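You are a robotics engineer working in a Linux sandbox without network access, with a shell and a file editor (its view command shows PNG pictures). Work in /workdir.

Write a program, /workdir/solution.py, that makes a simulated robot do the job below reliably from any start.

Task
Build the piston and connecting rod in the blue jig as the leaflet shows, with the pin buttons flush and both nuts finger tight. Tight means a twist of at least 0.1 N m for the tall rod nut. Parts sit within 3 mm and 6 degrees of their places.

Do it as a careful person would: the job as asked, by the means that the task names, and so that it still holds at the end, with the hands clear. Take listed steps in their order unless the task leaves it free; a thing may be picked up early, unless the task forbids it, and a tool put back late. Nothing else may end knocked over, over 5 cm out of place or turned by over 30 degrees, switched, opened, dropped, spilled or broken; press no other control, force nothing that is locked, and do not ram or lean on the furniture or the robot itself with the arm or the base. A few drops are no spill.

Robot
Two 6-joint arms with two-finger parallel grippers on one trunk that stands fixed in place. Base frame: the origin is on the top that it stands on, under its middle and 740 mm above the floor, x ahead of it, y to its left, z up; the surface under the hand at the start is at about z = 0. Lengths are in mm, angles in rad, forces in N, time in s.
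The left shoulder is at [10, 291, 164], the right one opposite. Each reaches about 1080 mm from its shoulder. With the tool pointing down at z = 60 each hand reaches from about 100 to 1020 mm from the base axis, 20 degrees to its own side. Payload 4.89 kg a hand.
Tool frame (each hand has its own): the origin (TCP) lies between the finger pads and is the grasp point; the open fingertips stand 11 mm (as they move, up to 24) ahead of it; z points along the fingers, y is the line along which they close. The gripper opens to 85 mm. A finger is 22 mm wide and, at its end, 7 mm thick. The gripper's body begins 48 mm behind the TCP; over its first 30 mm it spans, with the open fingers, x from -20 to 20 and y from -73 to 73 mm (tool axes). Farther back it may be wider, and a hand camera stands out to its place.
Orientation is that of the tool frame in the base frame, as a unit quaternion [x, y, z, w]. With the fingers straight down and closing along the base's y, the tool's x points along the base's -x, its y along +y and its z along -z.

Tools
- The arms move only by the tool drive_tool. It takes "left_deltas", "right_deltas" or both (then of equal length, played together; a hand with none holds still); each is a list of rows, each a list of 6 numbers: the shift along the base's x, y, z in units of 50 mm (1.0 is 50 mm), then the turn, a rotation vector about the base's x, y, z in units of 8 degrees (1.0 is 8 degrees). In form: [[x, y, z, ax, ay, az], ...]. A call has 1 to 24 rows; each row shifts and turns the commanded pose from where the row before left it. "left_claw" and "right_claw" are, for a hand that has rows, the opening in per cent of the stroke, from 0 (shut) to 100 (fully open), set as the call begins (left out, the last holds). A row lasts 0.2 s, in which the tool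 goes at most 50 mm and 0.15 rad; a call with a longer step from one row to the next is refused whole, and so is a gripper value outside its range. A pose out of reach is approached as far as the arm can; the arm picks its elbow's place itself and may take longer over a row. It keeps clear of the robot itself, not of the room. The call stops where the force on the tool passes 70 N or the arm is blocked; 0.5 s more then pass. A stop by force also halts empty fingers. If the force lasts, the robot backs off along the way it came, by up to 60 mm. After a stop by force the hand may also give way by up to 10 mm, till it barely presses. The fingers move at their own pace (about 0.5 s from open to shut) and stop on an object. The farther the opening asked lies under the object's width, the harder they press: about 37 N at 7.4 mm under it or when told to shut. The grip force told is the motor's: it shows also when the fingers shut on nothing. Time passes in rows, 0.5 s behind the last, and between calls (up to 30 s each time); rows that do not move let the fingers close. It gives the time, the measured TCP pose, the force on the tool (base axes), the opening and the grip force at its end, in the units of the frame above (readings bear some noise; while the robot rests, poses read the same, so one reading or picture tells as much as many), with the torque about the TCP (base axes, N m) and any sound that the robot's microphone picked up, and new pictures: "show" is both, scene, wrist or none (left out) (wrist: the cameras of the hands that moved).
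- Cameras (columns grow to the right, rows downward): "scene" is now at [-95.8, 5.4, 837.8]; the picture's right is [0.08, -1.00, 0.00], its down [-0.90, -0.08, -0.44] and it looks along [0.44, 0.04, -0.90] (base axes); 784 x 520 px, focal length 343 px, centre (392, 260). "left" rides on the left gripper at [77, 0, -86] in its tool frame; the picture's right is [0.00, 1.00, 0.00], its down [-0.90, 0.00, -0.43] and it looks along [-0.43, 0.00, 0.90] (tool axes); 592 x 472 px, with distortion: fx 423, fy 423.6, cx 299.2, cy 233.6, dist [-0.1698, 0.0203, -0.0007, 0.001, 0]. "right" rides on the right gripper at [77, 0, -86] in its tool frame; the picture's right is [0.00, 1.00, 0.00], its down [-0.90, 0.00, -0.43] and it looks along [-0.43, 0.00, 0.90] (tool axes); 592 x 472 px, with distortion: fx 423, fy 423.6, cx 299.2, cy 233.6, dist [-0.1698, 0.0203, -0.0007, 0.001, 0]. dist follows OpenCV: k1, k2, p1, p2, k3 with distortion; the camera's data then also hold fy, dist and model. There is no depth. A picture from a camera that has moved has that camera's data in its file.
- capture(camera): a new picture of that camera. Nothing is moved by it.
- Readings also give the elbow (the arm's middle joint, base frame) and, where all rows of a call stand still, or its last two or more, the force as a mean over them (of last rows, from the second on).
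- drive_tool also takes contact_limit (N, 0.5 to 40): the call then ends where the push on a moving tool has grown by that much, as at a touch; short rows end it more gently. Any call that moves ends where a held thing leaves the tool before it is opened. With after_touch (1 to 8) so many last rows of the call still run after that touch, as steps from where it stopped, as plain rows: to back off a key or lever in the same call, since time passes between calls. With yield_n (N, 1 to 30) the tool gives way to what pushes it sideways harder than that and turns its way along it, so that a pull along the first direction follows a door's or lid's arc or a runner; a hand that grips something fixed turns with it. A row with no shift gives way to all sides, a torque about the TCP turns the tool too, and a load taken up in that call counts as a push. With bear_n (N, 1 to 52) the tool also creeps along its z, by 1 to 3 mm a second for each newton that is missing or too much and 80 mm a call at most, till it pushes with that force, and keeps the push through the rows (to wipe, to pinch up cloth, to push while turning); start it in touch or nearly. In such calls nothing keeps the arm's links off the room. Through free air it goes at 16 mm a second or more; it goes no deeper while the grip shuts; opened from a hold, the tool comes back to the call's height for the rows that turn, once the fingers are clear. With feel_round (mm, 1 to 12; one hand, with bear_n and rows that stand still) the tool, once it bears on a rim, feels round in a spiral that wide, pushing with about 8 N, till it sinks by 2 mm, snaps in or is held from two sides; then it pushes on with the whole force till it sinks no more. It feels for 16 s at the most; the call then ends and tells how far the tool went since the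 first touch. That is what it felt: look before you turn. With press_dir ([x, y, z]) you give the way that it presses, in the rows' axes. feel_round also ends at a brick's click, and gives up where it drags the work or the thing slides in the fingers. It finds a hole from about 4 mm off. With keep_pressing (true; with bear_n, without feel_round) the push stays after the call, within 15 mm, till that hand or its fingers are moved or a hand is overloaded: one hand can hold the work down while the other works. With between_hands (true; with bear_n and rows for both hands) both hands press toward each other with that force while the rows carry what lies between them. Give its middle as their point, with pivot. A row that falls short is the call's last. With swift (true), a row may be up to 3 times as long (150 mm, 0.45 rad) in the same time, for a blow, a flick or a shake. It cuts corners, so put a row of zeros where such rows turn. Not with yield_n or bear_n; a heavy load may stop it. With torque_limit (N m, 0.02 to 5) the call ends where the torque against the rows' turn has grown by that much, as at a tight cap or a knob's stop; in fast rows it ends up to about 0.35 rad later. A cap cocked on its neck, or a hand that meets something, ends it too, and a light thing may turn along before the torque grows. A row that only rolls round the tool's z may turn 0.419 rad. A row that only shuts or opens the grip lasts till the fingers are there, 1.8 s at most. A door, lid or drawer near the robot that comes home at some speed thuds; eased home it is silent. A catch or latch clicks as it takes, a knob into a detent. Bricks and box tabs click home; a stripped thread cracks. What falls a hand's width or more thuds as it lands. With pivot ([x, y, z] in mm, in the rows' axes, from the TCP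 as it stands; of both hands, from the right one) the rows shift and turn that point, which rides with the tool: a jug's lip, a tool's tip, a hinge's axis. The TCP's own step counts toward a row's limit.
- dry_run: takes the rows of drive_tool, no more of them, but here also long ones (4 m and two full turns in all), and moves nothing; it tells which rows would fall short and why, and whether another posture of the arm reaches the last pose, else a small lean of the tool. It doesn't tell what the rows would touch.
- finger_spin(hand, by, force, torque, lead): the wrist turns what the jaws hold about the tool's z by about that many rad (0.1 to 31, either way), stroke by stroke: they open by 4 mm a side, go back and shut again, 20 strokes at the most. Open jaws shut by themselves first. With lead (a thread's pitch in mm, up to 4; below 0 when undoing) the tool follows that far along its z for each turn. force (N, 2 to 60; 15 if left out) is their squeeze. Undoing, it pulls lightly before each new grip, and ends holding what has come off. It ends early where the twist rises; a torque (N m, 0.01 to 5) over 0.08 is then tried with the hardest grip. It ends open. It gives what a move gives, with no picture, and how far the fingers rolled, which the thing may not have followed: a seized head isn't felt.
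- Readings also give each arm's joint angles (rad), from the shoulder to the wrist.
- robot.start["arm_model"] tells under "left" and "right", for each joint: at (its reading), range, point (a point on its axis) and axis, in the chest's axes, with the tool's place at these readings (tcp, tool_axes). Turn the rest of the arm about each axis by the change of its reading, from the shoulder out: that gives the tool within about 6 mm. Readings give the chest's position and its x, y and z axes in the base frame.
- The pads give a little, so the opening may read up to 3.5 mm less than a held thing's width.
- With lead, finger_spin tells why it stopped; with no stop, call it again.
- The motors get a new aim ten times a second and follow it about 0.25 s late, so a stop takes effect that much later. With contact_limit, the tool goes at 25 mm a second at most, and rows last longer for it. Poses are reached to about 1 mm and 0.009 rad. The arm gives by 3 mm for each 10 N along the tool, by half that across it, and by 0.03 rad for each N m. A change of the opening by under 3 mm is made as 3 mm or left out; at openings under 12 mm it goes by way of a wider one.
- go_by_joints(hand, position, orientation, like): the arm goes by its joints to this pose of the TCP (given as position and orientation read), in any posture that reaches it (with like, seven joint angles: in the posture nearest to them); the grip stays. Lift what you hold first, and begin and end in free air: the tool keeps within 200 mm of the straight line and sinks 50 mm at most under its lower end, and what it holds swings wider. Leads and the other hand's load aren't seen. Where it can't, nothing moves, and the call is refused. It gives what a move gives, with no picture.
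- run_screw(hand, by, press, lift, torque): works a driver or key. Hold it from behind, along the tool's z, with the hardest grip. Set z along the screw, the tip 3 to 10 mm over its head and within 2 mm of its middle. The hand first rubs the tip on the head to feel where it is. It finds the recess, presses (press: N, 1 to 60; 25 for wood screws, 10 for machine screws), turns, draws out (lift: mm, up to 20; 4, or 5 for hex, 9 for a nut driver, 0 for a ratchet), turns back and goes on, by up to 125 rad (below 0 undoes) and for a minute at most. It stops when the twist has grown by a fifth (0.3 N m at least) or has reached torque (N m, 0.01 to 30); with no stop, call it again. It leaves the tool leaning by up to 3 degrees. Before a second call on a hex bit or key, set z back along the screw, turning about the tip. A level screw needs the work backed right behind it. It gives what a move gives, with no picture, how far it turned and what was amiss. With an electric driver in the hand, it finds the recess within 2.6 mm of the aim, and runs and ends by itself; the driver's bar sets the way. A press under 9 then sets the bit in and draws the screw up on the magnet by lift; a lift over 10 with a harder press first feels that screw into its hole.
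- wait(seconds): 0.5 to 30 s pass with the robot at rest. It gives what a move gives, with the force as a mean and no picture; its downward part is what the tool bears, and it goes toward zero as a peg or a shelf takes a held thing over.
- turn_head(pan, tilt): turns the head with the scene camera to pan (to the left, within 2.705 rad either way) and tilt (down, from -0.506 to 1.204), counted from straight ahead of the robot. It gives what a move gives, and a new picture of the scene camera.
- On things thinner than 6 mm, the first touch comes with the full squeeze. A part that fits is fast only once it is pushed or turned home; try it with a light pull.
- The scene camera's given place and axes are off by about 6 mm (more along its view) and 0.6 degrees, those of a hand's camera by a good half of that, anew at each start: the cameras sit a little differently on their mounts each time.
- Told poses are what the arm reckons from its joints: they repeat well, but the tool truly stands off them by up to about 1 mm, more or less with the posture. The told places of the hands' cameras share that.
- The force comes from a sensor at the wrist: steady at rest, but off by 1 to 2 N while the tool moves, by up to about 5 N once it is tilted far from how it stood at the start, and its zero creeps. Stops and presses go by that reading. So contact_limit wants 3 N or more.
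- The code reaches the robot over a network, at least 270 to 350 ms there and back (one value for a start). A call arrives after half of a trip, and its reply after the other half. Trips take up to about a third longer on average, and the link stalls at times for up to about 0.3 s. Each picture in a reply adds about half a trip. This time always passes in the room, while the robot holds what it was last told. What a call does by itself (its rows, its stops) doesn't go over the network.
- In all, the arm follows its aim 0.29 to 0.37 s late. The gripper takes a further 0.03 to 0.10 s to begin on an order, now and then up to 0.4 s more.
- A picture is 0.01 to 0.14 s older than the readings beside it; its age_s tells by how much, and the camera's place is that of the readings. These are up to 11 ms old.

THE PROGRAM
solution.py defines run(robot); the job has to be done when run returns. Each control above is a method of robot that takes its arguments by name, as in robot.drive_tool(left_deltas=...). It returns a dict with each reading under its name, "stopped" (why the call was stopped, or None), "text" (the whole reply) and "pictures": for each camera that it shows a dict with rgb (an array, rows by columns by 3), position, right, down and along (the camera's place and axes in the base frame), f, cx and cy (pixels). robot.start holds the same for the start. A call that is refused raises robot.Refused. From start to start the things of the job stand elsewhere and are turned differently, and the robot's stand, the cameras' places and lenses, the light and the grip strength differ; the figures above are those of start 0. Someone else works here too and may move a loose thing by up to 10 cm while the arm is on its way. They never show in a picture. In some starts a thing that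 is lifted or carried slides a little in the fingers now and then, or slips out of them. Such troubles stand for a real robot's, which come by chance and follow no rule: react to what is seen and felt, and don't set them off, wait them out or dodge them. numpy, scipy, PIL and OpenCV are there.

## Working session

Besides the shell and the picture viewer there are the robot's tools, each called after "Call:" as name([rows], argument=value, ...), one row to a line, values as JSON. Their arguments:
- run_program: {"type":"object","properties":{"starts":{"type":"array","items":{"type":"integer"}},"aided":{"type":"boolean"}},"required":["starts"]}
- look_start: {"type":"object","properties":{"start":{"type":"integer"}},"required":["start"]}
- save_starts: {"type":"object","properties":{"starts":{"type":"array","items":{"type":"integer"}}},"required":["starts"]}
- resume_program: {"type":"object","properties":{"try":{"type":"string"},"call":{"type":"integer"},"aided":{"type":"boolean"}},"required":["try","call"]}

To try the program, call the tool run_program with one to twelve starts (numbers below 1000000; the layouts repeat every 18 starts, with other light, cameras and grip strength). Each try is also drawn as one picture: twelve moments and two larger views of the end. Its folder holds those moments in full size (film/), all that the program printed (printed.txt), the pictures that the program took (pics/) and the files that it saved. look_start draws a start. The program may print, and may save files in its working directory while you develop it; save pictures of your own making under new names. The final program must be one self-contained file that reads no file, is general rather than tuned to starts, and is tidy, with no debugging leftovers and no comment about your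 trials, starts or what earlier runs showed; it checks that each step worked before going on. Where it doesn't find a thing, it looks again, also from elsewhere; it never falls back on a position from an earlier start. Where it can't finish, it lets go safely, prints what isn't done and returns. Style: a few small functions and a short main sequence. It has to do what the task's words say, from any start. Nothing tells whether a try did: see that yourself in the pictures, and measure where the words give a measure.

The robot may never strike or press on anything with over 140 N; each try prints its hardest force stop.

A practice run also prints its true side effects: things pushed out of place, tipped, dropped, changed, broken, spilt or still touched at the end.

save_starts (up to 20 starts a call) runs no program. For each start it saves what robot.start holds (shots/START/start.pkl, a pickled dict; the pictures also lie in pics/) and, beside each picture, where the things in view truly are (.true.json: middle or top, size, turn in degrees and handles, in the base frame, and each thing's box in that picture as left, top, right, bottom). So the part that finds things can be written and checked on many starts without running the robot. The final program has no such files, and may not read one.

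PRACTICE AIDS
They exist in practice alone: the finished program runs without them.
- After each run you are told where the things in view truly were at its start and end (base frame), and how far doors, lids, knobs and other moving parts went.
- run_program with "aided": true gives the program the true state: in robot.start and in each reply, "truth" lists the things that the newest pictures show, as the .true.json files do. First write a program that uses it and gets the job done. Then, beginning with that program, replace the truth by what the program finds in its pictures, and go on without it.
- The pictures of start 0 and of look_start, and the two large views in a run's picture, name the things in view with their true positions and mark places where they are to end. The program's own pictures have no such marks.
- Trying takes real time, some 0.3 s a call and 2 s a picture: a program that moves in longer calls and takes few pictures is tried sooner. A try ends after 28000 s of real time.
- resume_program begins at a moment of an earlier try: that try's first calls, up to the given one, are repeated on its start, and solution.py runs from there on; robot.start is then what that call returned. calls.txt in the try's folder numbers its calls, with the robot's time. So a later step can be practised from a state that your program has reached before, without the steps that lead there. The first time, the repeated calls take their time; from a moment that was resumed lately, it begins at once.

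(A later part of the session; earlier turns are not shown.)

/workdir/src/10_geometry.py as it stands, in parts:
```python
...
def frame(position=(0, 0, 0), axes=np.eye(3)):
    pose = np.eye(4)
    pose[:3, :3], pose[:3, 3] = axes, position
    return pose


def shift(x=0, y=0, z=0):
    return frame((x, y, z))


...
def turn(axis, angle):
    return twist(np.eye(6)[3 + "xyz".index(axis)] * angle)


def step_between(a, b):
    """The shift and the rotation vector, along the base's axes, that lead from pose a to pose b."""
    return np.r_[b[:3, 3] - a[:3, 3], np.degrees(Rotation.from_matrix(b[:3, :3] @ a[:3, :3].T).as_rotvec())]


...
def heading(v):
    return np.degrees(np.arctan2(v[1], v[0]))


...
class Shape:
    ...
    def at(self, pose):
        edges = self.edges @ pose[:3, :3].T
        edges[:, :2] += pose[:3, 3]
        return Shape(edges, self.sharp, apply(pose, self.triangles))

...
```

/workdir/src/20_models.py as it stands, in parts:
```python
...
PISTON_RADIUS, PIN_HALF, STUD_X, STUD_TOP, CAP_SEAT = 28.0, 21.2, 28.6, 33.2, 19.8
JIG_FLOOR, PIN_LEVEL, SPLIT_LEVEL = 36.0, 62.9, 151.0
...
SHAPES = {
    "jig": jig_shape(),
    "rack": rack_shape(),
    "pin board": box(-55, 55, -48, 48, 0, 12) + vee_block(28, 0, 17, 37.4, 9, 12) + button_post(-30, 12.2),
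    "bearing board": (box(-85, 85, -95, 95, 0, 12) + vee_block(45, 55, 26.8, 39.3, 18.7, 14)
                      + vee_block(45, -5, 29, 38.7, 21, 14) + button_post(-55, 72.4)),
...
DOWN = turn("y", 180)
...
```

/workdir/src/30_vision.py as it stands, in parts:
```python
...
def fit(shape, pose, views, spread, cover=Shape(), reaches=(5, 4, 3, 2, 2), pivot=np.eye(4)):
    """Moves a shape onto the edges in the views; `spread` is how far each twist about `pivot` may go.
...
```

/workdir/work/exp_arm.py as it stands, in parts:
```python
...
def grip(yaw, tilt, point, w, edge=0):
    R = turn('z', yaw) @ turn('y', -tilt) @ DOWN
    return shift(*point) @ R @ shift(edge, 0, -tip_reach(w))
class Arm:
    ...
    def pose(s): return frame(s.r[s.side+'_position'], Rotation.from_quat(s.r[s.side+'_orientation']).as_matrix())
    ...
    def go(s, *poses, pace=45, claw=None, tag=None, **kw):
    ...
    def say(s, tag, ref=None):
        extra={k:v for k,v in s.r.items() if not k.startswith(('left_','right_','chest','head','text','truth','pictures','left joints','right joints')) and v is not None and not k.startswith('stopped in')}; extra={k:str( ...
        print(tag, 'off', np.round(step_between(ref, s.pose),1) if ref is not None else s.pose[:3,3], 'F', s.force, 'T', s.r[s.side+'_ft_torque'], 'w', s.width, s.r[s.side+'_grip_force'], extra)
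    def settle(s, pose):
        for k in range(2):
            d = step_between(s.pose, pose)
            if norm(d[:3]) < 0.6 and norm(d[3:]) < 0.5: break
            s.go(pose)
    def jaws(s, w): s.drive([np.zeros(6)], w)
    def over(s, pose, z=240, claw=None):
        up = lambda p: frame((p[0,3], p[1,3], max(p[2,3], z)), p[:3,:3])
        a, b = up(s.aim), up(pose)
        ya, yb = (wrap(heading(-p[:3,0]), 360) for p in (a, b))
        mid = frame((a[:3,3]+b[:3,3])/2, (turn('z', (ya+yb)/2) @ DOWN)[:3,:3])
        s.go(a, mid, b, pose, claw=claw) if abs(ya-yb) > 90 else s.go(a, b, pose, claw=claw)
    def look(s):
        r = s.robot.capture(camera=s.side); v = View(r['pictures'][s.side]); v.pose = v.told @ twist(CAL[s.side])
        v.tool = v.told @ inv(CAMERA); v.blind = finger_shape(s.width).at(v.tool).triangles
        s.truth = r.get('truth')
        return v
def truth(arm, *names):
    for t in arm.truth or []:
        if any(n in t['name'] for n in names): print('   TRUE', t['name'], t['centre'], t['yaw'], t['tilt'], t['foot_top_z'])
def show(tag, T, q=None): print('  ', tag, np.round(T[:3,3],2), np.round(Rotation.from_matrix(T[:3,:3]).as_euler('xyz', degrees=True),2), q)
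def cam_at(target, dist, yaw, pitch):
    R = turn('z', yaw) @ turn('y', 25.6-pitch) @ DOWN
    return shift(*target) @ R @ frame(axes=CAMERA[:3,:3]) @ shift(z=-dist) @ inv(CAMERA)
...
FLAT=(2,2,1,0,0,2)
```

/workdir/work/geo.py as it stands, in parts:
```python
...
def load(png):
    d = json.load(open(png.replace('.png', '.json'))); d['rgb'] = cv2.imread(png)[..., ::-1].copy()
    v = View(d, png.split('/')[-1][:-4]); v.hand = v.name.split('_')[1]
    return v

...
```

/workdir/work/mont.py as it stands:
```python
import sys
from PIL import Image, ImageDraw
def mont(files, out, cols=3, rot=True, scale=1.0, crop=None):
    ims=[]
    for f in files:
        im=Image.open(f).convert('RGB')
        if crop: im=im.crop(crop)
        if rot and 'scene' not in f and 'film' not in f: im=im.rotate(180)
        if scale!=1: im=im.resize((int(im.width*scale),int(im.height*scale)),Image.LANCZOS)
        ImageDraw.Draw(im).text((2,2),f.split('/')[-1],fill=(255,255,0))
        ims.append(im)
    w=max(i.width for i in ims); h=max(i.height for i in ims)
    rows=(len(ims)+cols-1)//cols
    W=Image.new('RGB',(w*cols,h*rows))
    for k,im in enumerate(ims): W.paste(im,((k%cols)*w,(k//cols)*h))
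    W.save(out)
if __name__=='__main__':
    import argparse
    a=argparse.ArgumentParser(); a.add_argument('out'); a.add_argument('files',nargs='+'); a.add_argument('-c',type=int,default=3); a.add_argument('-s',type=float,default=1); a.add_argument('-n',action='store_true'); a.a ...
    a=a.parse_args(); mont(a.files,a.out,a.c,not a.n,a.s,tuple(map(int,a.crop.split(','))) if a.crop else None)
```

```bash
cd /workdir; cat runs/011_start0/printed.txt | cut -c1-250 | head -95; ls runs/011_start0/pics/*.png | tr '\n' ' '
```

```text
== lower shell
   seen [ 367.04 -220.85   44.46] [ 0.   -0.    0.52] 0.5337092280387878
gripped off [-0.5  0.2 -0.  -0.   0.1  0.2] F [-0.1  0.4  0.6] T [-0.07, -0.07, 0.04] w 25.1 36.9 {'t': '322.7'}
   TRUE bearing shell [368.0, -221.0, 82.0] -89.0 1 [70.0, 94.0]
   TRUE bearing shell [368.0, -275.0, 24.0] -89.0 180 [12.0, 35.0]
   in hand [ 0.8   0.17 -0.06] [-0.   -0.58 -0.  ] 0.5143340826034546
   jig [270.72 -19.35   0.45] [ 0.   -0.   -0.11] 0.6554582118988037
down off [ 0.1  0.  28.4  0.   0.1  0.2] F [ 0.1  0.3 -0.1] T [-0.03, 0.01, -0.01] w 25.1 37.6 {'t': '332.8'}
down off [-0.  -0.1 18.2  0.   0.1  0.2] F [0.2 0.4 0. ] T [-0.06, -0.02, 0.03] w 25.1 36.7 {'t': '334.8'}
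down off [-0.2  0.1  8.2  0.   0.1  0.2] F [0.  0.1 0. ] T [0.01, -0.02, 0.04] w 25.1 37.1 {'t': '336.8'}
down off [-0.  -0.2  3.1  0.   0.1  0.2] F [0.3 0.2 0.2] T [-0.01, -0.02, 0.03] w 25.1 36.8 {'t': '338.3'}
down off [ 0.4 -0.2  0.3  0.   0.1  0.2] F [ 1.3 -0.2  0.7] T [0.03, 0.01, 0.01] w 25.1 36.6 {'t': '339.7'}
None off [ 0.5 -0.2  3.2  0.   0.1  0.3] F [ 0.7 -0.1  0.9] T [0.02, 0.01, 0.02] w 25.1 37.2 {'stopped': 'stopped in row 2 (right hand): the force on the tool changed', 't': '341.3'}
down off [ 0.5 -0.2  0.2  0.   0.1  0.3] F [ 0.7 -0.1  0.9] T [0.02, 0.01, 0.02] w 25.1 37.2 {'stopped': 'stopped in row 2 (right hand): the force on the tool changed', 't': '341.3'}
   TRUE connecting rod [272.0, -20.0, 117.0] -90.0 0 [51.0, 184.0]
   TRUE bearing shell [272.0, -20.0, 139.0] -90.0 1 [127.0, 151.0]
   TRUE bearing shell [368.0, -275.0, 24.0] -89.0 180 [12.0, 35.0]
== gauge
   seen [ 366.53 -158.89   44.41] [-0.    0.    0.06] 0.8540240526199341
gripped off [-0.4 -0.  -0.5  0.2  0.   0.2] F [0.1 0.4 0.2] T [0.05, 0.02, 0.03] w 26.1 36.9 {'t': '353.7'}
   TRUE crankpin gauge [367.0, -159.0, 94.0] -90.0 1 [77.0, 111.0]
   in hand [ 1.01  0.21 -0.09] [-0.   -0.03  0.  ] 0.6876093149185181
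   jig [270.64 -19.06   0.34] [-0.  -0.  -0.1] 0.6779505014419556
down off [ 0.1 -0.3 27.7  0.5  0.3  0.2] F [ 0.1  0.2 -1.3] T [-0.03, -0.02, 0.02] w 26.1 36.7 {'t': '366.0'}
down off [ 0.1 -0.1 18.   0.3  0.3  0.2] F [-0.2  0.2 -1.3] T [0.01, -0.06, 0.03] w 26.1 37.6 {'t': '367.8'}
down off [ 0.1 -0.1  7.9  0.3  0.3  0.2] F [-0.1  0.8 -1.3] T [-0.07, -0.04, 0.03] w 26.1 36.8 {'t': '369.5'}
down off [ 0.4 -0.   3.4  0.5  0.2  0.2] F [ 0.   0.3 -1.3] T [-0.04, -0.01, 0.03] w 26.1 37.0 {'t': '370.9'}
down off [ 0.2 -0.2  0.5  0.3  0.3  0.2] F [ 0.1  0.3 -1.5] T [-0.04, -0.02, 0.02] w 26.1 37.2 {'t': '372.3'}
down off [ 0.6  0.1 -0.8  0.3  0.2  0.2] F [ 0.4 -0.1  4.2] T [-0.08, -0.08, 0.02] w 26.1 36.6 {'t': '373.6'}
   TRUE connecting rod [272.0, -20.0, 117.0] -90.0 0 [51.0, 184.0]
   TRUE crankpin gauge [272.0, -20.0, 150.0] -90.0 1 [134.0, 167.0]
== upper shell
   seen [ 367.69 -275.04   11.89] [-180.     -0.   -179.35] 0.7040956616401672
gripped off [ 0.2  0.7  1.  -0.1  0.2 -0.1] F [0.  0.5 2.2] T [-0.07, 0.0, 0.01] w 25.1 36.4 {'t': '386.8'}
   TRUE bearing shell [368.0, -275.0, 73.0] -89.0 180 [61.0, 85.0]
   in hand [ 0.34 -0.13  0.03] [-0.   1.2  0. ] 0.5368440747261047
   jig [270.39 -19.1    0.39] [-0.  -0.  -0.1] 0.691446840763092
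down off [ 0.  -0.3 27.2 -0.2  0.1  0.1] F [-0.2  0.5  0.1] T [-0.08, -0.04, 0.03] w 25.1 37.0 {'t': '396.2'}
down off [ 0.3 -0.1 17.9 -0.1  0.1  0.1] F [ 0.2 -0.1  0. ] T [0.0, 0.0, 0.03] w 25.1 36.8 {'t': '398.0'}
down off [ 0.1 -0.3  7.8 -0.1  0.1  0.1] F [-0.1  0.3  0.2] T [-0.04, -0.02, 0.04] w 25.1 36.8 {'t': '399.8'}
down off [ 0.3 -0.1  2.6 -0.2  0.1  0.1] F [0.3 0.3 0.1] T [-0.05, 0.03, 0.04] w 25.1 36.9 {'t': '401.1'}
down off [ 0.2 -0.1  0.8 -0.2  0.2  0.1] F [ 0.2 -0.1  3.9] T [-0.07, 0.11, 0.04] w 25.1 36.7 {'t': '402.5'}
down off [ 0.5 -0.2  0.6  0.1 -0.1  0.1] F [-0.9 -1.8  9.9] T [-0.18, 0.17, 0.06] w 25.1 37.3 {'t': '403.9'}
   TRUE connecting rod [272.0, -20.0, 117.0] -90.0 0 [51.0, 184.0]
   TRUE bearing shell [273.0, -20.0, 139.0] -90.0 2 [126.0, 151.0]
   TRUE bearing shell [272.0, -19.0, 163.0] -90.0 179 [151.0, 175.0]
== cap
   seen [ 1.7796e+02 -2.7244e+02  4.0000e-02] [-0.    0.   19.73] 0.9156757593154907
gripped off [ 1.50e+00  2.00e-01  1.01e+02  0.00e+00 -2.00e-01 -1.00e-01] F [0.3 0.4 0.3] T [-0.03, 0.02, 0.05] w 0.0 26.2 {'t': '416.2'}
   TRUE rod cap [179.0, -273.0, 18.0] -70.0 0 [0.0, 35.0]
   in hand [-0.14 -0.09 -0.12] [0.   0.16 0.  ] 0.13185808062553406
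   jig [ 2.7071e+02 -1.9090e+01 -2.0000e-02] [ 0.   -0.   -0.13] 0.7588897347450256
down off [-0.1  0.4 27.9 -0.2  0.2  0.1] F [-0.1  0.1  0.4] T [-0.01, -0.04, 0.02] w 0.0 26.3 {'t': '428.3'}
down off [-0.4  0.7 18.5 -0.2  0.   0.1] F [-0.1  0.2  0.5] T [0.0, -0.03, 0.02] w 0.0 26.8 {'t': '430.1'}
down off [-0.2  0.5  8.8  0.3 -0.3  0.1] F [ 0.1 -0.1  0.6] T [0.01, 0.01, 0.02] w 0.0 26.3 {'t': '431.8'}
down off [-0.5  0.4  3.2  0.3 -0.3  0.1] F [-0.2  0.3  0.2] T [-0.02, -0.05, 0.02] w 0.0 26.0 {'t': '433.2'}
down off [-0.5  0.5  0.2  0.3 -0.3  0.1] F [0.1 0.1 0.6] T [0.01, 0.01, 0.03] w 0.0 25.6 {'t': '434.6'}
down off [-0.5  0.2 -2.7  0.3 -0.3  0.1] F [0.1 0.4 0.3] T [-0.03, 0.0, 0.03] w 0.0 25.9 {'t': '435.9'}
   TRUE connecting rod [272.0, -20.0, 117.0] -90.0 0 [51.0, 184.0]
   TRUE rod cap [179.0, -273.0, 18.0] -70.0 0 [0.0, 35.0]
   nut [ 4.4141e+02 -2.8103e+02  3.0000e-02] [ 0.   -0.   -6.52] 0.9510027766227722
gripped off [ 0.4 -0.3  0.3 -0.3  0.  -0.1] F [-0.4  0.   0.3] T [0.01, -0.07, 0.0] w 12.9 36.7 {'t': '448.9'}
   TRUE tall rod nut [254.0, -370.0, 8.0] 149.0 0 [0.0, 15.0]
   TRUE tall rod nut [442.0, -282.0, 57.0] 23.0 0 [50.0, 65.0]
   in hand [ 0.31 -0.15 -0.2 ] [ 0.   -1.62 -0.  ] 0.6907217502593994
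   jig [270.23 -18.93   0.59] [ 0.  -0.  -0.1] 0.6558802127838135
down off [-0.2  0.   4.5 -0.   0.1 -0.3] F [-0.2  0.1  0.1] T [0.01, -0.06, 0.03] w 12.9 36.2 {'t': '460.0'}
down off [-0.2 -0.1  1.  -0.   0.1 -0.3] F [-0.3  0.3  0.5] T [-0.04, -0.05, 0.03] w 12.9 37.3 {'t': '461.6'}
down off [-0.2  0.1 -1.1 -0.1  0.1 -0.3] F [-0.3  0.5  0.5] T [-0.07, -0.07, 0.02] w 12.9 36.2 {'t': '463.0'}
down off [ 0.1  0.1 -2.1 -0.1  0.1 -0.3] F [ 0.3 -0.3  2.6] T [-0.07, -0.12, 0.01] w 12.9 36.8 {'t': '464.3'}
down off [ 0.1 -0.2 -4.6 -0.1  0.1 -0.3] F [0.5 0.2 0.1] T [-0.03, -0.05, 0.01] w 12.9 37.0 {'t': '465.7'}
None off [ 0.4 -0.2  2.1 -0.1  0.1 -0.3] F [0.2 0.7 1.2] T [-0.13, -0.01, 0.03] w 12.9 36.9 {'stopped': 'stopped in row 3 (right hand): the force on the tool changed', 't': '467.7'}
down off [ 0.4 -0.2 -5.9 -0.1  0.1 -0.3] F [0.2 0.7 1.2] T [-0.13, -0.01, 0.03] w 12.9 36.9 {'stopped': 'stopped in row 3 (right hand): the force on the tool changed', 't': '467.7'}
   TRUE tall rod nut [254.0, -370.0, 8.0] 149.0 0 [0.0, 15.0]
   TRUE tall rod nut [300.0, -20.0, 186.0] 29.0 0 [178.0, 194.0]
SPIN {'stopped': None, 't': 495.9, 'right_position': [300.4, -19.8, 209.6], 'right_orientation': [0.003, 1.0, 0.003, -0.015], 'right_force': [-0.1, 0.1, 0.4], 'right_mean force': [0.26, 0.07, 0.42], 'right_ft_torque': [-0.01, -0.02, 0.03], 'right_wid
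after off [ 0.5 -0.8 -7.5  0.3  0.1 -0.2] F [-0.1  0.1  0.4] T [-0.01, -0.02, 0.03] w 21.1 0.0 {'t': '495.9', 'fingers rolled': '6.283', 'strokes': '4'}
   TRUE tall rod nut [254.0, -370.0, 8.0] 149.0 0 [0.0, 15.0]
   TRUE tall rod nut [300.0, -20.0, 185.0] 30.0 0 [177.0, 192.0]
SPIN {'stopped': None, 't': 557.2, 'right_position': [300.4, -19.6, 205.8], 'right_orientation': [0.82, 0.573, -0.006, -0.01], 'right_force': [0.3, 0.1, -0.5], 'right_mean force': [0.22, 0.09, -0.21], 'right_ft_torque': [0.0, 0.01, 0.02], 'right_widt
after off [   0.5   -0.6  -11.3   -2.4    0.3 -109.9] F [ 0.3  0.1 -0.5] T [0.0, 0.01, 0.02] w 20.1 0.1 {'t': '557.2', 'fingers rolled': '17.628', 'strokes': '7'}
   TRUE tall rod nut [254.0, -370.0, 8.0] 149.0 0 [0.0, 15.0]
   TRUE tall rod nut [300.0, -20.0, 181.0] 100.0 0 [174.0, 189.0]
SPIN {'stopped': 'the twist at the wrist rose to the torque asked for', 't': 639.6, 'right_position': [300.8, -20.3, 202.6], 'right_orientation': [0.789, -0.614, -0.006, 0.0], 'right_force': [0.2, 0.6, 0.0], 'right_mean force': [0.26, 0.35, 0.12], 'r
after off [  0.9  -1.3 -14.5   2.3  -1.1 104.3] F [0.2 0.6 0. ] T [-0.06, 0.02, 0.03] w 20.5 0.0 {'stopped': 'the twist at the wrist rose to the torque asked for', 't': '639.6', 'fingers rolled': '13.84', 'strokes': '9'}
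   TRUE tall rod nut [254.0, -370.0, 8.0] 149.0 0 [0.0, 15.0]
   TRUE tall rod nut [301.0, -20.0, 179.0] 29.0 0 [171.0, 186.0]
SPIN {'stopped': 'the twist at the wrist rose to the torque asked for', 't': 654.3, 'right_position': [300.6, -19.6, 202.3], 'right_orientation': [0.841, -0.542, -0.005, -0.001], 'right_force': [-0.3, 0.2, 0.0], 'right_mean force': [-0.15, 0.28, 0.03
after off [  0.7  -0.6 -14.8   2.3  -1.2 114.5] F [-0.3  0.2  0. ] T [-0.02, -0.06, 0.02] w 22.4 0.0 {'stopped': 'the twist at the wrist rose to the torque asked for', 't': '654.3', 'fingers rolled': '0.681', 'strokes': '2'}
   TRUE tall rod nut [254.0, -370.0, 8.0] 149.0 0 [0.0, 15.0]
   TRUE tall rod nut [301.0, -20.0, 179.0] 29.0 0 [171.0, 186.0]
done
runs/011_start0/pics/221_right.png runs/011_start0/pics/228_right.png runs/011_start0/pics/235_right.png runs/011_start0/pics/237_right.png runs/011_start0/pics/247_right.png runs/011_start0/pics/250_right.png runs/011_start0/pics/252_right.png runs/011_start0/pics/258_right.png runs/011_start0/pics/263_right.png runs/011_start0/pics/272_right.png runs/011_start0/pics/275_right.png runs/011_start0/pics/278_right.png runs/011_start0/pics/284_right.png runs/011_start0/pics/286_right.png runs/011_start0/pics/295_right.png runs/011_start0/pics/298_right.png runs/011_start0/pics/300_right.png runs/011_start0/pics/306_right.png runs/011_start0/pics/310_right.png runs/011_start0/pics/319_right.png runs/011_start0/pics/322_right.png runs/011_start0/pics/324_right.png runs/011_start0/pics/331_right.png runs/011_start0/pics/335_right.png runs/011_start0/pics/342_right.png runs/011_start0/pics/345_right.png runs/011_start0/pics/348_right.png runs/011_start0/pics/351_right.png runs/011_start0/pics/353_right.png 
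```

```bash
cd /workdir; python3 work/mont.py work/m.png runs/011_start0/pics/{235,237,250,258,263,275,284,286,298,331,335,345}_right.png -c 4 -s 0.75
```

```text
(no output)
```

View /workdir/work/m.png

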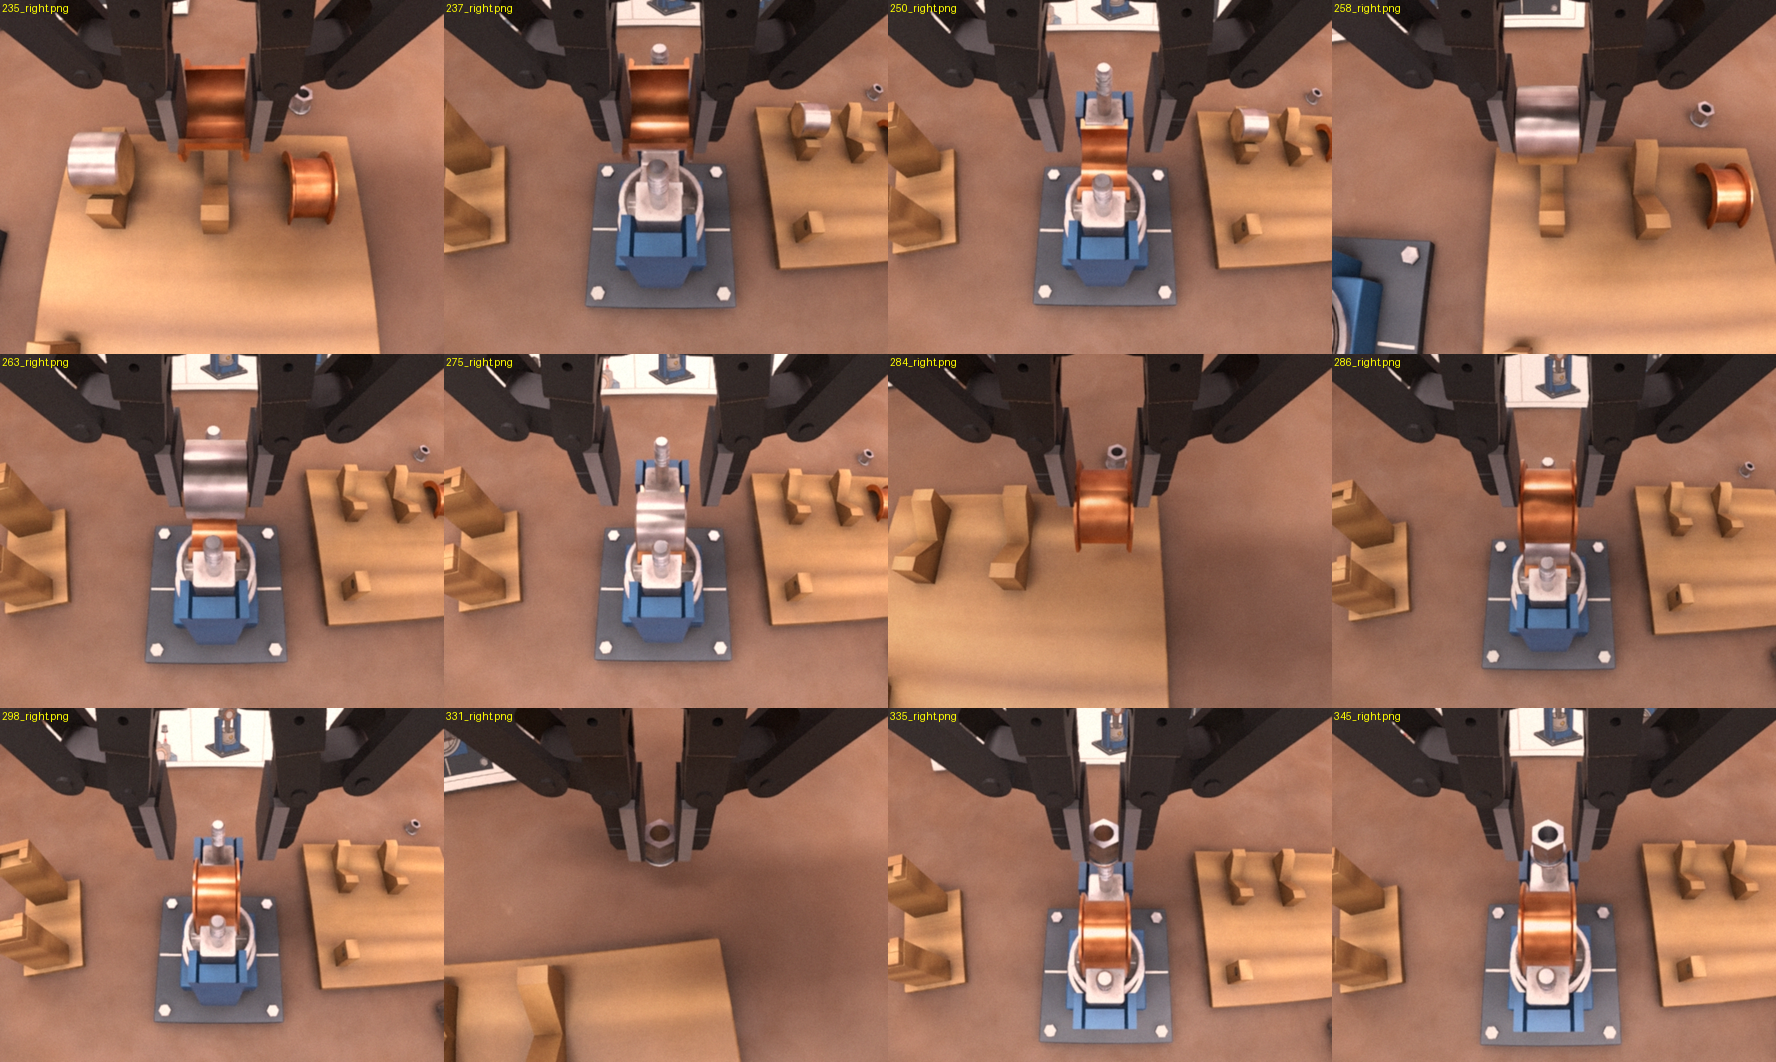

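```bash
cd /workdir; ls runs/011_start0/pics | head -6; python3 - <<'EOF'
import json,glob
for f in sorted(glob.glob('runs/01[01]_start0/pics/*.true.json')):
    d=json.load(open(f))
    th=d if isinstance(d,list) else d.get('things',d)
    print(f[-32:], [(t['name'][:9],t['centre'],t.get('yaw')) for t in th if 'button' in t['name'] or 'gudg' in t['name'] or 'piston' in t['name']])
d=json.load(open(glob.glob('shots/0/pics/*scene.true.json')[0]))
th=d if isinstance(d,list) else d.get('things',d)
for t in th: print(t)
EOF
grep -n "finger_spin" -B1 runs/011_start0/calls.txt
```

```text
221_right.json
221_right.png
228_right.json
228_right.png
235_right.json
235_right.png
{'name': 'new piston', 'centre': [457.0, 57.0, 24.0], 'size': [56.0, 56.0, 48.0], 'yaw': 179.0, 'tilt': 0, 'foot_top_z': [0.0, 48.0], 'box': [381, 197, 401, 223]}
{'name': 'connecting rod', 'centre': [302.0, 165.0, 80.0], 'size': [20.0, 74.0, 134.0], 'yaw': -77.0, 'tilt': 0, 'foot_top_z': [14.0, 147.0], 'box': [335, 221, 348, 256]}
{'name': 'gudgeon pin', 'centre': [264.0, 305.0, 38.0], 'size': [42.0, 14.0, 14.0], 'yaw': -56.0, 'tilt': 0, 'foot_top_z': [31.0, 45.0], 'box': [280, 256, 297, 268]}
{'name': 'pin button', 'centre': [316.0, 332.0, 38.0], 'size': [14.0, 14.0, 17.0], 'yaw': 124.0, 'tilt': 94, 'foot_top_z': [30.0, 45.0]}
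{'name': 'bearing shell', 'centre': [368.0, -220.0, 32.0], 'size': [25.0, 47.0, 23.0], 'yaw': -89.0, 'tilt': 0, 'foot_top_z': [21.0, 44.0], 'box': [485, 233, 497, 250]}
{'name': 'crankpin gauge', 'centre': [367.0, -160.0, 44.0], 'size': [26.0, 33.0, 33.0], 'yaw': -89.0, 'tilt': 0, 'foot_top_z': [27.0, 61.0], 'box': [463, 233, 475, 246]}
{'name': 'bearing shell', 'centre': [368.0, -275.0, 24.0], 'size': [25.0, 47.0, 23.0], 'yaw': -89.0, 'tilt': 180, 'foot_top_z': [12.0, 35.0], 'box': [504, 239, 517, 256]}
{'name': 'rod cap', 'centre': [179.0, -273.0, 18.0], 'size': [20.0, 75.0, 35.0], 'yaw': -70.0, 'tilt': 0, 'foot_top_z': [0.0, 35.0], 'box': [503, 300, 517, 326]}
{'name': 'tall rod nut', 'centre': [254.0, -370.0, 8.0], 'size': [17.0, 17.0, 15.0], 'yaw': 149.0, 'tilt': 0, 'foot_top_z': [0.0, 15.0], 'box': [544, 287, 553, 295]}
{'name': 'tall rod nut', 'centre': [442.0, -282.0, 8.0], 'size': [17.0, 17.0, 15.0], 'yaw': 23.0, 'tilt': 0, 'foot_top_z': [0.0, 15.0], 'box': [506, 223, 513, 230]}
{'name': 'leaflet', 'centre': [642.0, 20.0, 133.0], 'size': [420.0, 193.0, 265.0], 'yaw': -90.0, 'tilt': 0, 'foot_top_z': [0.0, 265.0], 'box': [332, 75, 497, 195]}
{'name': 'rod rack', 'centre': [302.0, 165.0, 51.0], 'size': [68.0, 104.0, 102.0], 'yaw': -77.0, 'tilt': 0, 'foot_top_z': [0.0, 102.0], 'box': [332, 224, 360, 279]}
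{'name': 'bearing board', 'centre': [323.0, -216.0, 24.0], 'size': [190.0, 170.0, 47.0], 'yaw': -89.0, 'tilt': 0, 'foot_top_z': [0.0, 47.0], 'box': [452, 232, 526, 295]}
295-295 468.0 s capture
296:296 495.9 s finger_spin
297-297 496.2 s capture
298:298 557.2 s finger_spin
299-299 557.6 s capture
300:300 639.6 s finger_spin
301-301 639.9 s capture
302:302 654.3 s finger_spin
```

```bash
cd /workdir; awk '$1>182' runs/011_start0/calls.txt | grep capture | awk '{printf "%s(%s) ",$1,$2}'; echo
cat > work/exp6.py <<'EOF'
def dry(arm, tag, *poses):
    rows=[]; a=arm.aim
    for b in poses: rows.append(list(step_between(a,b)/[50,50,50,8,8,8])); a=b
    r=arm.robot.dry_run(**{arm.side+'_deltas':rows}); print('DRY',tag,r['text'][:160].replace('\n',' | ')); return 'every row is in reach' in r
def run(robot):
    r0=robot.wait(seconds=0.5); robot.start=r0
    L, R = Arm(robot,'left'), Arm(robot,'right')
    up=lambda p,z=270: frame((p[0,3],p[1,3],z),p[:3,:3])
    j3=shift(270.6,-19.1,0.2); flip=turn('y',180)
    built=SHAPES['piston'].at(shift(z=36))+SHAPES['rod'].at(shift(z=151))+SHAPES['shell'].at(shift(z=151))+SHAPES['shell'].at(shift(z=151)@flip)+SHAPES['gauge'].at(shift(z=151))
    L.go(cam_at((272,10,63),330,-60,35))
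    def watch(tag):
        L.look(); print(tag,[(t['name'][:5],t['centre']) for t in L.truth if any(n in t['name'] for n in('button','gudg','piston'))])
    watch('start')
    sh=SHAPES['cap']; w=19.6
    P=shift(178.7,-272.5)@turn('z',19.5)
    for yaw,tilt in ((0,-15),(0,-30),(180,0),(180,-15)):
        g=grip(yaw,tilt,(0,0,24.8+11*abs(np.sin(np.radians(tilt)))),19.6)
        if dry(R,(yaw,tilt),up(R.aim),up(P@g),P@g): break
    R.over(shift(z=45)@P@g,z=270,claw=w+14); v=R.look()
    P,q=fit(sh,P,[v],(2,2,.5,0,0,3)); show('seen',P,q)
    R.go(P@g,pace=20); R.settle(P@g); R.jaws(0); R.say('gripped',P@g)
    R.go(shift(z=50)@R.aim,pace=15); v=R.look(); truth(R,'cap')
    Q,q=fit(sh,v.tool@inv(g),[v],(2,.5,2,0,4,0)); show('in hand',inv(v.tool@inv(g))@Q,q)
    g2=inv(Q)@v.tool; S=j3@shift(z=SPLIT_LEVEL)
    R.over(shift(z=45)@S@g2,z=280); R.settle(shift(z=45)@S@g2); v=R.look()
    j4,q=fit(SHAPES['jig']+built,j3,[v],FLAT,sh.at(v.tool@inv(g2))); show('jig',j4,q); j4[2,3]=.2
    S=j4@shift(z=SPLIT_LEVEL); R.settle(shift(z=45)@S@g2)
    for z in (36,32,28,18,8,3,0,-3):
        st=R.go(shift(z=z)@S@g2,pace=2.5,contact_limit=8); R.say('down',S@g2)
        if st: break
    R.look(); R.jaws(w+10); R.go(shift(z=45)@R.aim); R.look(); truth(R,'cap','connecting'); watch('cap on')
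    built=built+sh.at(shift(z=SPLIT_LEVEL)); sh=SHAPES['nut']
    for P,side in ((shift(442,-282)@turn('z',53-60),1),(shift(254,-370)@turn('z',119),-1)):
        for yaw in (0,-60,60,-120,120):
            g=grip(0,0,(0,0,8.5),13); Pk=P@turn('z',yaw)
            if dry(R,yaw,up(R.aim),up(Pk@g),Pk@g): P=Pk; break
        R.over(shift(z=45)@P@g,z=280,claw=30); v=R.look()
        P,q=fit(sh,P,[v],(2,2,.5,0,0,5)); show('nut',P,q)
        R.go(P@g,pace=20); R.settle(P@g); R.jaws(0); R.say('gripped',P@g)
        R.go(shift(z=50)@R.aim,pace=15); v=R.look()
        Q,q=fit(sh,v.tool@inv(g),[v],(2,.5,2,0,4,0)); show('in hand',inv(v.tool@inv(g))@Q,q)
        g2=inv(Q)@v.tool; g2[:3,:3]=g[:3,:3]
        S=j3@shift(side*STUD_X,0,SPLIT_LEVEL+STUD_TOP)
        R.over(shift(z=10)@S@g2,z=280); R.settle(shift(z=10)@S@g2); v=R.look()
        for z in (2,-2,-5,-8):
            st=R.go(shift(z=z)@S@g2,pace=1.5,contact_limit=6); R.say('down',S@g2)
            if st: break
        R.look(); truth(R,'nut')
        if side==1:
            def roll(deg,claw,lead=0,pace=22,**kw):
                n=int(np.ceil(abs(deg)/pace)); row=np.array([0,0,-lead*abs(deg)/360/n,0,0,deg/n]); keep=R.aim
                R.r=R.robot.drive_tool(right_deltas=[[0]*6]*2+[list(row/[50,50,50,8,8,8])]*n,right_claw=claw/.85,**kw); R.aim=R.pose
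                print(' roll',deg,np.round(R.pose[:3,3]-S[:3,3],1),round(heading(-R.pose[:3,0])),R.force,R.r['right_ft_torque'],R.width,R.r['right_grip_force'],R.r['t'],R.r['stopped'])
                return R.r['stopped']
            roll(-90,0,1.25,torque_limit=.15)
            for k in range(10):
                roll(240,17)
                st=roll(-240,0,1.25,torque_limit=.15)
                if k%3==0 or st: R.look(); truth(R,'nut','connecting')
                if st: break
            for k in range(2):
                st=roll(-20,0,0,pace=2,torque_limit=.25); R.look(); truth(R,'nut','connecting','cap')
            R.jaws(20)
        else:
            for k in range(4):
                r=robot.finger_spin(hand='right',by=31,lead=1.25,torque=0.25); R.r=r; R.aim=R.pose
                R.say('after',S@g2); R.look(); truth(R,'nut','connecting')
                if r['stopped']: break
        R.go(shift(z=40)@R.aim); watch('nut on'); R.go(up(frame(R.aim[:3,3],DOWN[:3,:3]),290))
    R.over(cam_at((272,-50,63),200,90,40),z=290); R.look(); truth(R,'button','piston','nut','cap','shell','gauge')
EOF
cd src; cat 10_geometry.py 20_models.py 30_vision.py ../work/exp_arm.py ../work/exp6.py > ../solution.py; cd ..; python3 -c "import solution"
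```

```text
188(317.2) 194(324.9) 196(328.6) 205(341.7) 208(344.7) 210(348.2) 216(355.8) 220(361.6) 229(374.0) 232(377.5) 234(381.4) 240(388.9) 242(393.0) 250(404.2) 253(407.7) 255(411.2) 261(418.3) 264(422.8) 273(436.3) 276(439.3) 278(443.4) 284(451.0) 288(457.4) 295(468.0) 297(496.2) 299(557.6) 301(639.9) 303(654.7) 
```

Call:
resume_program(try="011_start0", call=253, aided=true)

```text
start 0: the program ran to its end; ended at 610 s after 109 calls; force stops 2, the hardest at 81 N; side effects: none; picture: runs/012_start0/film.png
truly, at the start (base frame, mm): new piston middle [457.0, 57.0, 24.0], turned 179.0 degrees; connecting rod middle [302.0, 165.0, 80.0], turned -77.0 degrees; gudgeon pin middle [264.0, 305.0, 38.0], turned -56.0 degrees; pin button middle [316.0, 332.0, 38.0], turned 124.0 degrees; bearing shell middle [368.0, -220.0, 32.0], turned -89.0 degrees; crankpin gauge middle [367.0, -160.0, 44.0], turned -89.0 degrees; bearing shell middle [368.0, -275.0, 24.0], turned -89.0 degrees; rod cap middle [179.0, -273.0, 18.0], turned -70.0 degrees; tall rod nut middle [254.0, -370.0, 8.0], turned 149.0 degrees; tall rod nut middle [442.0, -282.0, 8.0], turned 23.0 degrees; leaflet middle [642.0, 20.0, 133.0], turned -90.0 degrees; rod rack middle [302.0, 165.0, 51.0], turned -77.0 degrees; bearing board middle [323.0, -216.0, 24.0], turned -89.0 degrees
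truly, at the end (base frame, mm): new piston middle [272.0, -19.0, 60.0], turned -90.0 degrees; connecting rod middle [272.0, -20.0, 117.0], turned -90.0 degrees; pin button middle [272.0, 1.0, 63.0], turned -8.0 degrees; pin button middle [272.0, -38.0, 63.0], turned -7.0 degrees; bearing shell middle [274.0, -20.0, 139.0], turned -90.0 degrees; crankpin gauge middle [272.0, -20.0, 150.0], turned -90.0 degrees; bearing shell middle [271.0, -20.0, 162.0], turned -90.0 degrees; rod cap middle [272.0, -20.0, 169.0], turned -90.0 degrees; tall rod nut middle [254.0, -370.0, 8.0], turned 149.0 degrees; tall rod nut middle [301.0, -20.0, 180.0], turned 163.0 degrees; bearing board middle [323.0, -216.0, 24.0], turned -89.0 degrees; rod rack middle [302.0, 165.0, 51.0], turned -77.0 degrees; pin board middle [287.0, 321.0, 24.0], turned -56.0 degrees; leaflet middle [642.0, 20.0, 133.0], turned -90.0 degrees
y; short by 87.0 mm and 0.0 rad; no clear posture reaches the last pose from here; 
DRY 60 right hand would fall short: row 3 (row 3: the arm would meet the robot's body; short by 36.0 mm and 0.0 rad; no clear posture reaches the last pose from here; 
DRY -120 right hand would fall short: row 3 (row 3: the arm would meet the robot's body; short by 99.0 mm and 0.0 rad; no clear posture reaches the last pose from here; 
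DRY 120 right hand would fall short: row 3 (row 3: the arm would meet the robot's body; short by 92.0 mm and 0.0 rad; another posture of the arm reaches the last pose)
   nut [ 2.5411e+02 -3.6946e+02  5.0000e-02] [  0.    -0.   119.63] 0.9159663915634155
gripped off [-0.2 -0.5 32.1 -0.4  1.7  1.4] F [0.3 0.2 0.6] T [-0.01, 0.01, 0.03] w 0.0 29.7 {'t': '582.0', 'stops so far': '2, the hardest at 81 N'}
   in hand [1.19 0.02 0.67] [-0.   0.5  0. ] 0.0
down off [ 0.1 -0.3  2.3 -0.3 -0.3  0.1] F [0.3 0.3 0.2] T [-0.04, 0.01, 0.04] w 0.0 29.9 {'t': '594.7', 'stops so far': '2, the hardest at 81 N'}
down off [ 0.3  0.  -1.7 -0.3 -0.2  0.1] F [-0.1  0.6  0.6] T [-0.09, -0.05, 0.04] w 0.0 29.5 {'t': '596.3', 'stops so far': '2, the hardest at 81 N'}
down off [ 0.2 -0.3 -4.8 -0.5 -0.2  0.1] F [-0.2  0.4  0.6] T [-0.03, -0.04, 0.03] w 0.0 29.9 {'t': '597.7', 'stops so far': '2, the hardest at 81 N'}
down off [ 0.3 -0.3 -8.1 -0.3 -0.2  0.1] F [-0.1  0.1  0.4] T [-0.01, -0.04, 0.02] w 0.0 30.0 {'t': '599.0', 'stops so far': '2, the hardest at 81 N'}
   TRUE tall rod nut [301.0, -20.0, 180.0] 163.0 0 [173.0, 188.0]
after off [ 0.2 -0.3 -8.1 -0.3 -0.2  0.1] F [-0.1  0.2  0.5] T [0.0, -0.03, 0.03] w 0.0 29.6 {'stopped': 'the jaws are shut, and hold nothing', 't': '602.0', 'stops so far': '2, the hardest at 81 N', 'fingers rolled': '0.0', 'strokes': '0'}
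   TRUE connecting rod [272.0, -20.0, 117.0] -90.0 0 [51.0, 184.0]
   TRUE tall rod nut [301.0, -20.0, 180.0] 163.0 0 [173.0, 188.0]
nut on [('new p', [272.0, -19.0, 60.0]), ('pin b', [272.0, 1.0, 63.0])]
   TRUE new piston [272.0, -19.0, 60.0] -90.0 0 [36.0, 84.0]
   TRUE pin button [272.0, 1.0, 63.0] -8.0 89 [55.0, 71.0]
   TRUE pin button [272.0, -38.0, 63.0] -7.0 88 [54.0, 71.0]
   TRUE bearing shell [274.0, -20.0, 139.0] -90.0 6 [125.0, 153.0]
   TRUE crankpin gauge [272.0, -20.0, 150.0] -90.0 6 [132.0, 169.0]
   TRUE bearing shell [271.0, -20.0, 162.0] -90.0 174 [148.0, 176.0]
   TRUE rod cap [272.0, -20.0, 169.0] -90.0 0 [151.0, 186.0]
   TRUE tall rod nut [301.0, -20.0, 180.0] 163.0 0 [173.0, 188.0]
```

```bash
cd /workdir; cat runs/012_start0/printed.txt | cut -c1-260 | head -72
```

```text
start [('new p', [272.0, -20.0, 60.0]), ('pin b', [272.0, -1.0, 63.0])]
DRY (0, -15) right hand would fall short: row 3 (row 3: the arm would meet the robot's body; short by 19.0 mm and 0.0 rad; no clear posture reaches the last pose from here; 
DRY (0, -30) every row is in reach
   seen [ 1.7829e+02 -2.7251e+02  1.1000e-01] [ 0.   -0.   19.56] 0.8172129988670349
gripped off [ 0.  -0.5 -0.8  0.3 -0.1  0. ] F [0.4 1.6 1.6] T [-0.14, -0.04, 0.1] w 20.1 36.9 {'t': '422.2'}
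   TRUE rod cap [179.0, -273.0, 68.0] -70.0 0 [51.0, 86.0]
   in hand [ 0.65 -0.05  0.4 ] [-0.   -0.67 -0.  ] 0.5126216411590576
   jig [ 2.7043e+02 -1.8540e+01  1.0000e-02] [-0.   -0.    0.01] 0.748747706413269
down off [ 0.3  0.7 35.8 -0.3 -0.1 -0.3] F [ 0.4  0.5 -0.6] T [-0.05, -0.02, 0.07] w 20.1 36.8 {'t': '433.9'}
down off [ 0.3  0.8 32.3 -0.3 -0.1 -0.3] F [0.5 0.6 0. ] T [-0.09, -0.03, 0.08] w 20.1 36.6 {'t': '435.3'}
down off [ 0.6  0.1 28.  -0.4 -0.2 -0.1] F [ 1.4 -0.9 -0.2] T [-0.09, -0.05, 0.08] w 20.1 36.8 {'t': '436.7'}
down off [ 0.4 -0.  17.7 -0.3 -0.1 -0.2] F [ 0.8  0.2 -0.2] T [-0.08, -0.04, 0.07] w 20.1 36.4 {'t': '438.4'}
down off [ 0.7  0.1  7.8 -0.3 -0.1 -0.2] F [ 0.4 -0.6 -0.6] T [-0.07, 0.0, 0.09] w 20.1 36.4 {'t': '440.2'}
down off [ 0.2  0.2  3.1 -0.3 -0.1 -0.2] F [ 0.3 -1.  -0.1] T [-0.15, -0.02, 0.12] w 20.1 37.2 {'t': '441.6'}
down off [ 0.3  0.1  0.4 -0.3 -0.1 -0.2] F [-0.1 -0.3  1.3] T [-0.09, -0.07, 0.07] w 20.1 36.6 {'t': '443.0'}
None off [ 0.3  0.2  3.3 -0.4 -0.2 -0.1] F [ 0.  -0.7  1.1] T [-0.08, -0.13, 0.09] w 20.1 36.8 {'stopped': 'stopped in row 2 (right hand): the force on the tool changed', 't': '444.5'}
down off [ 0.3  0.2  0.3 -0.4 -0.2 -0.1] F [ 0.  -0.7  1.1] T [-0.08, -0.13, 0.09] w 20.1 36.8 {'stopped': 'stopped in row 2 (right hand): the force on the tool changed', 't': '444.5'}
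   TRUE connecting rod [272.0, -20.0, 117.0] -90.0 0 [51.0, 184.0]
   TRUE rod cap [272.0, -19.0, 169.0] -90.0 0 [151.0, 186.0]
cap on [('new p', [272.0, -20.0, 60.0]), ('pin b', [272.0, -1.0, 63.0])]
DRY 0 every row is in reach
   nut [ 4.4154e+02 -2.8093e+02  3.0000e-02] [ 0.   -0.   -6.61] 0.9512194991111755
gripped off [-0.  -0.1 -0.5  0.3 -0.   0.2] F [0.1 0.3 0.3] T [-0.02, -0.01, 0.02] w 12.9 36.5 {'t': '456.0'}
   in hand [ 0.68 -0.09  0.28] [ 0.   -1.57 -0.  ] 0.6607496738433838
down off [0.5 0.5 2.  0.1 0.  0. ] F [0.3 0.5 0.1] T [-0.06, 0.02, 0.02] w 12.9 37.0 {'t': '465.9'}
down off [-0.   0.1 -2.2  0.1  0.   0. ] F [-0.2  0.   0.4] T [0.02, -0.06, 0.02] w 12.9 36.8 {'t': '467.5'}
down off [ 0.1  0.1 -5.   0.1  0.   0. ] F [0.  0.4 0.4] T [-0.06, 0.0, 0.03] w 12.9 36.9 {'t': '468.9'}
down off [ 0.3 -0.3 -6.1  0.1  0.   0. ] F [-0.9 -0.8  5.2] T [-0.1, 0.02, 0.01] w 12.9 36.7 {'t': '470.2'}
   TRUE tall rod nut [301.0, -19.0, 186.0] 30.0 0 [178.0, 193.0]
 roll -90 [ 1.3  0.9 26.4] -90 [ 2.7 -0.2  4.9] [-0.08, 0.05, 0.03] 12.9 36.8 473.1 None
 roll 240 [ 0.2  0.3 24.2] 150 [-0.4  0.   0.1] [0.0, -0.09, 0.03] 17.2 0.1 477.3 None
 roll -240 [ 0.6 -0.3 23.5] -90 [ 0.  -2.4  1. ] [-0.12, -0.06, 0.03] 12.9 36.7 481.3 None
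   TRUE connecting rod [272.0, -20.0, 117.0] -90.0 1 [51.0, 184.0]
   TRUE tall rod nut [300.0, -19.0, 185.0] 60.0 1 [177.0, 193.0]
 roll 240 [ 0.6  0.5 22.9] 150 [0.  0.1 0.3] [0.0, -0.01, 0.02] 17.2 0.1 485.6 None
 roll -240 [ 0.7 -0.2 22.2] -90 [ 0.  -2.5  0.7] [-0.15, -0.01, 0.04] 12.9 36.2 489.5 None
 roll 240 [ 0.8  0.2 22. ] 150 [0.  0.1 0.3] [-0.01, -0.01, 0.01] 17.2 0.2 493.1 None
 roll -240 [ 0.4 -0.3 21.2] -90 [-0.4  0.1  0.4] [-0.02, -0.08, 0.05] 12.9 36.3 496.9 None
 roll 240 [ 0.5 -0.1 21. ] 150 [-0.2  0.4  0.2] [-0.06, -0.02, 0.03] 17.2 0.1 500.4 None
 roll -240 [ 0.6  0.2 20.4] -90 [-0.1 -1.9  1.1] [-0.16, -0.02, 0.04] 12.9 36.9 504.2 None
   TRUE connecting rod [272.0, -20.0, 117.0] -90.0 0 [51.0, 184.0]
   TRUE tall rod nut [300.0, -19.0, 182.0] 60.0 0 [175.0, 190.0]
 roll 240 [ 0.3  0.4 19.7] 150 [0.3 0.2 0.2] [-0.02, 0.03, 0.04] 17.2 0.0 508.4 None
 roll -240 [ 0.6 -0.1 18.7] -90 [ 0.4 -2.1  0.7] [-0.12, 0.01, 0.05] 12.9 36.8 512.3 None
 roll 240 [-7.3 17.4 21.2] 123 [ 0.2 -0.1  0.4] [0.03, -0.02, 0.03] 17.5 0.2 516.0 stopped in row 13 (right hand): the force on the tool passed its limit at 72 N (the readings are from after the stop); the commanded pose is now the measured one
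 roll -240 [-7.9 18.4 20.9] -118 [0.1 0.4 0.2] [-0.07, -0.02, 0.04] 0.0 29.5 519.7 None
 roll 240 [-10.2  22.1  21.3] 122 [-6.9 12.7  2.2] [0.23, 0.06, -0.22] 16.8 0.1 523.6 None
 roll -240 [-7.7 18.2 19.8] -118 [-0.1  0.6  0.4] [-0.07, -0.04, 0.03] 0.0 29.7 527.4 None
   TRUE connecting rod [272.0, -20.0, 117.0] -90.0 0 [51.0, 184.0]
   TRUE tall rod nut [301.0, -20.0, 181.0] 59.0 0 [174.0, 189.0]
 roll 240 [-10.6  22.6  20.4] 122 [-7.6 13.6  2.7] [0.17, 0.2, -0.26] 16.8 0.1 531.8 None
 roll -240 [-7.4 18.5 18.7] -118 [0.2 0.5 0. ] [-0.07, 0.02, 0.04] 0.0 29.8 535.5 None
 roll 240 [-10.5  22.4  19.5] 122 [-8.7 15.4  2.4] [0.21, 0.23, -0.3] 16.8 0.2 539.3 None
 roll -240 [-7.6 18.6 17.5] -118 [ 0.3  0.6 -0.1] [-0.08, 0.04, 0.02] 0.0 30.4 543.1 None
 roll 240 [-9.7 22.5 18.8] 122 [-6.7 15.   1.8] [0.24, 0.16, -0.3] 16.8 0.0 547.0 None
 roll -240 [-7.8 18.1 16.5] -118 [0.1 1.  0.1] [-0.13, -0.03, 0.03] 0.0 30.0 550.7 None
   TRUE connecting rod [272.0, -20.0, 117.0] -90.0 0 [51.0, 184.0]
   TRUE tall rod nut [301.0, -20.0, 180.0] 166.0 0 [173.0, 188.0]
 roll -20 [-6.2 17.6 16.8] -132 [-3.1  7.5  0.9] [-0.01, 0.07, 0.01] 0.0 29.3 554.6 None
   TRUE connecting rod [272.0, -20.0, 118.0] -90.0 1 [51.0, 185.0]
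   TRUE rod cap [272.0, -21.0, 169.0] -90.0 1 [151.0, 187.0]
   TRUE tall rod nut [301.0, -21.0, 180.0] 166.0 1 [173.0, 188.0]
 roll -20 [-3.5 15.7 17.8] -135 [-28.5  42.3   3.7] [0.5, 0.26, -0.24] 0.0 29.6 558.5 None
   TRUE connecting rod [272.0, -20.0, 118.0] -90.0 2 [51.0, 186.0]
   TRUE rod cap [273.0, -21.0, 169.0] -90.0 2 [151.0, 188.0]
   TRUE tall rod nut [302.0, -22.0, 181.0] 166.0 2 [173.0, 189.0]
nut on [('new p', [272.0, -19.0, 60.0]), ('pin b', [272.0, 1.0, 63.0])]
None off [ 15.7   9.9 -17.4 -10.4   2.9 -25.3] F [0.6 1.  0.2] T [-0.08, 0.02, 0.0] w 20.1 0.0 {'stopped': 'stopped in row 17 (left hand): the force on the tool passed ', 't': '567.6', 'stops so far': '2, the hardest at 81 N'}
DRY 0 right hand would fall short: row 3 (row 3: the arm would meet the robot's body; short by 30.0 mm and 0.0 rad; no clear posture reaches the last pose from here; 
DRY -60 right hand would fall short: row 3 (row 3: the arm would meet the robot's body; short by 87.0 mm and 0.0 rad; no clear posture reaches the last pose from here; 
DRY 60 right hand would fall short: row 3 (row 3: the arm would meet the robot's body; short by 36.0 mm and 0.0 rad; no clear posture reaches the last pose from here; 
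DRY -120 right hand would fall short: row 3 (row 3: the arm would meet the robot's body; short by 99.0 mm and 0.0 rad; no clear posture reaches the last pose from here; 
```

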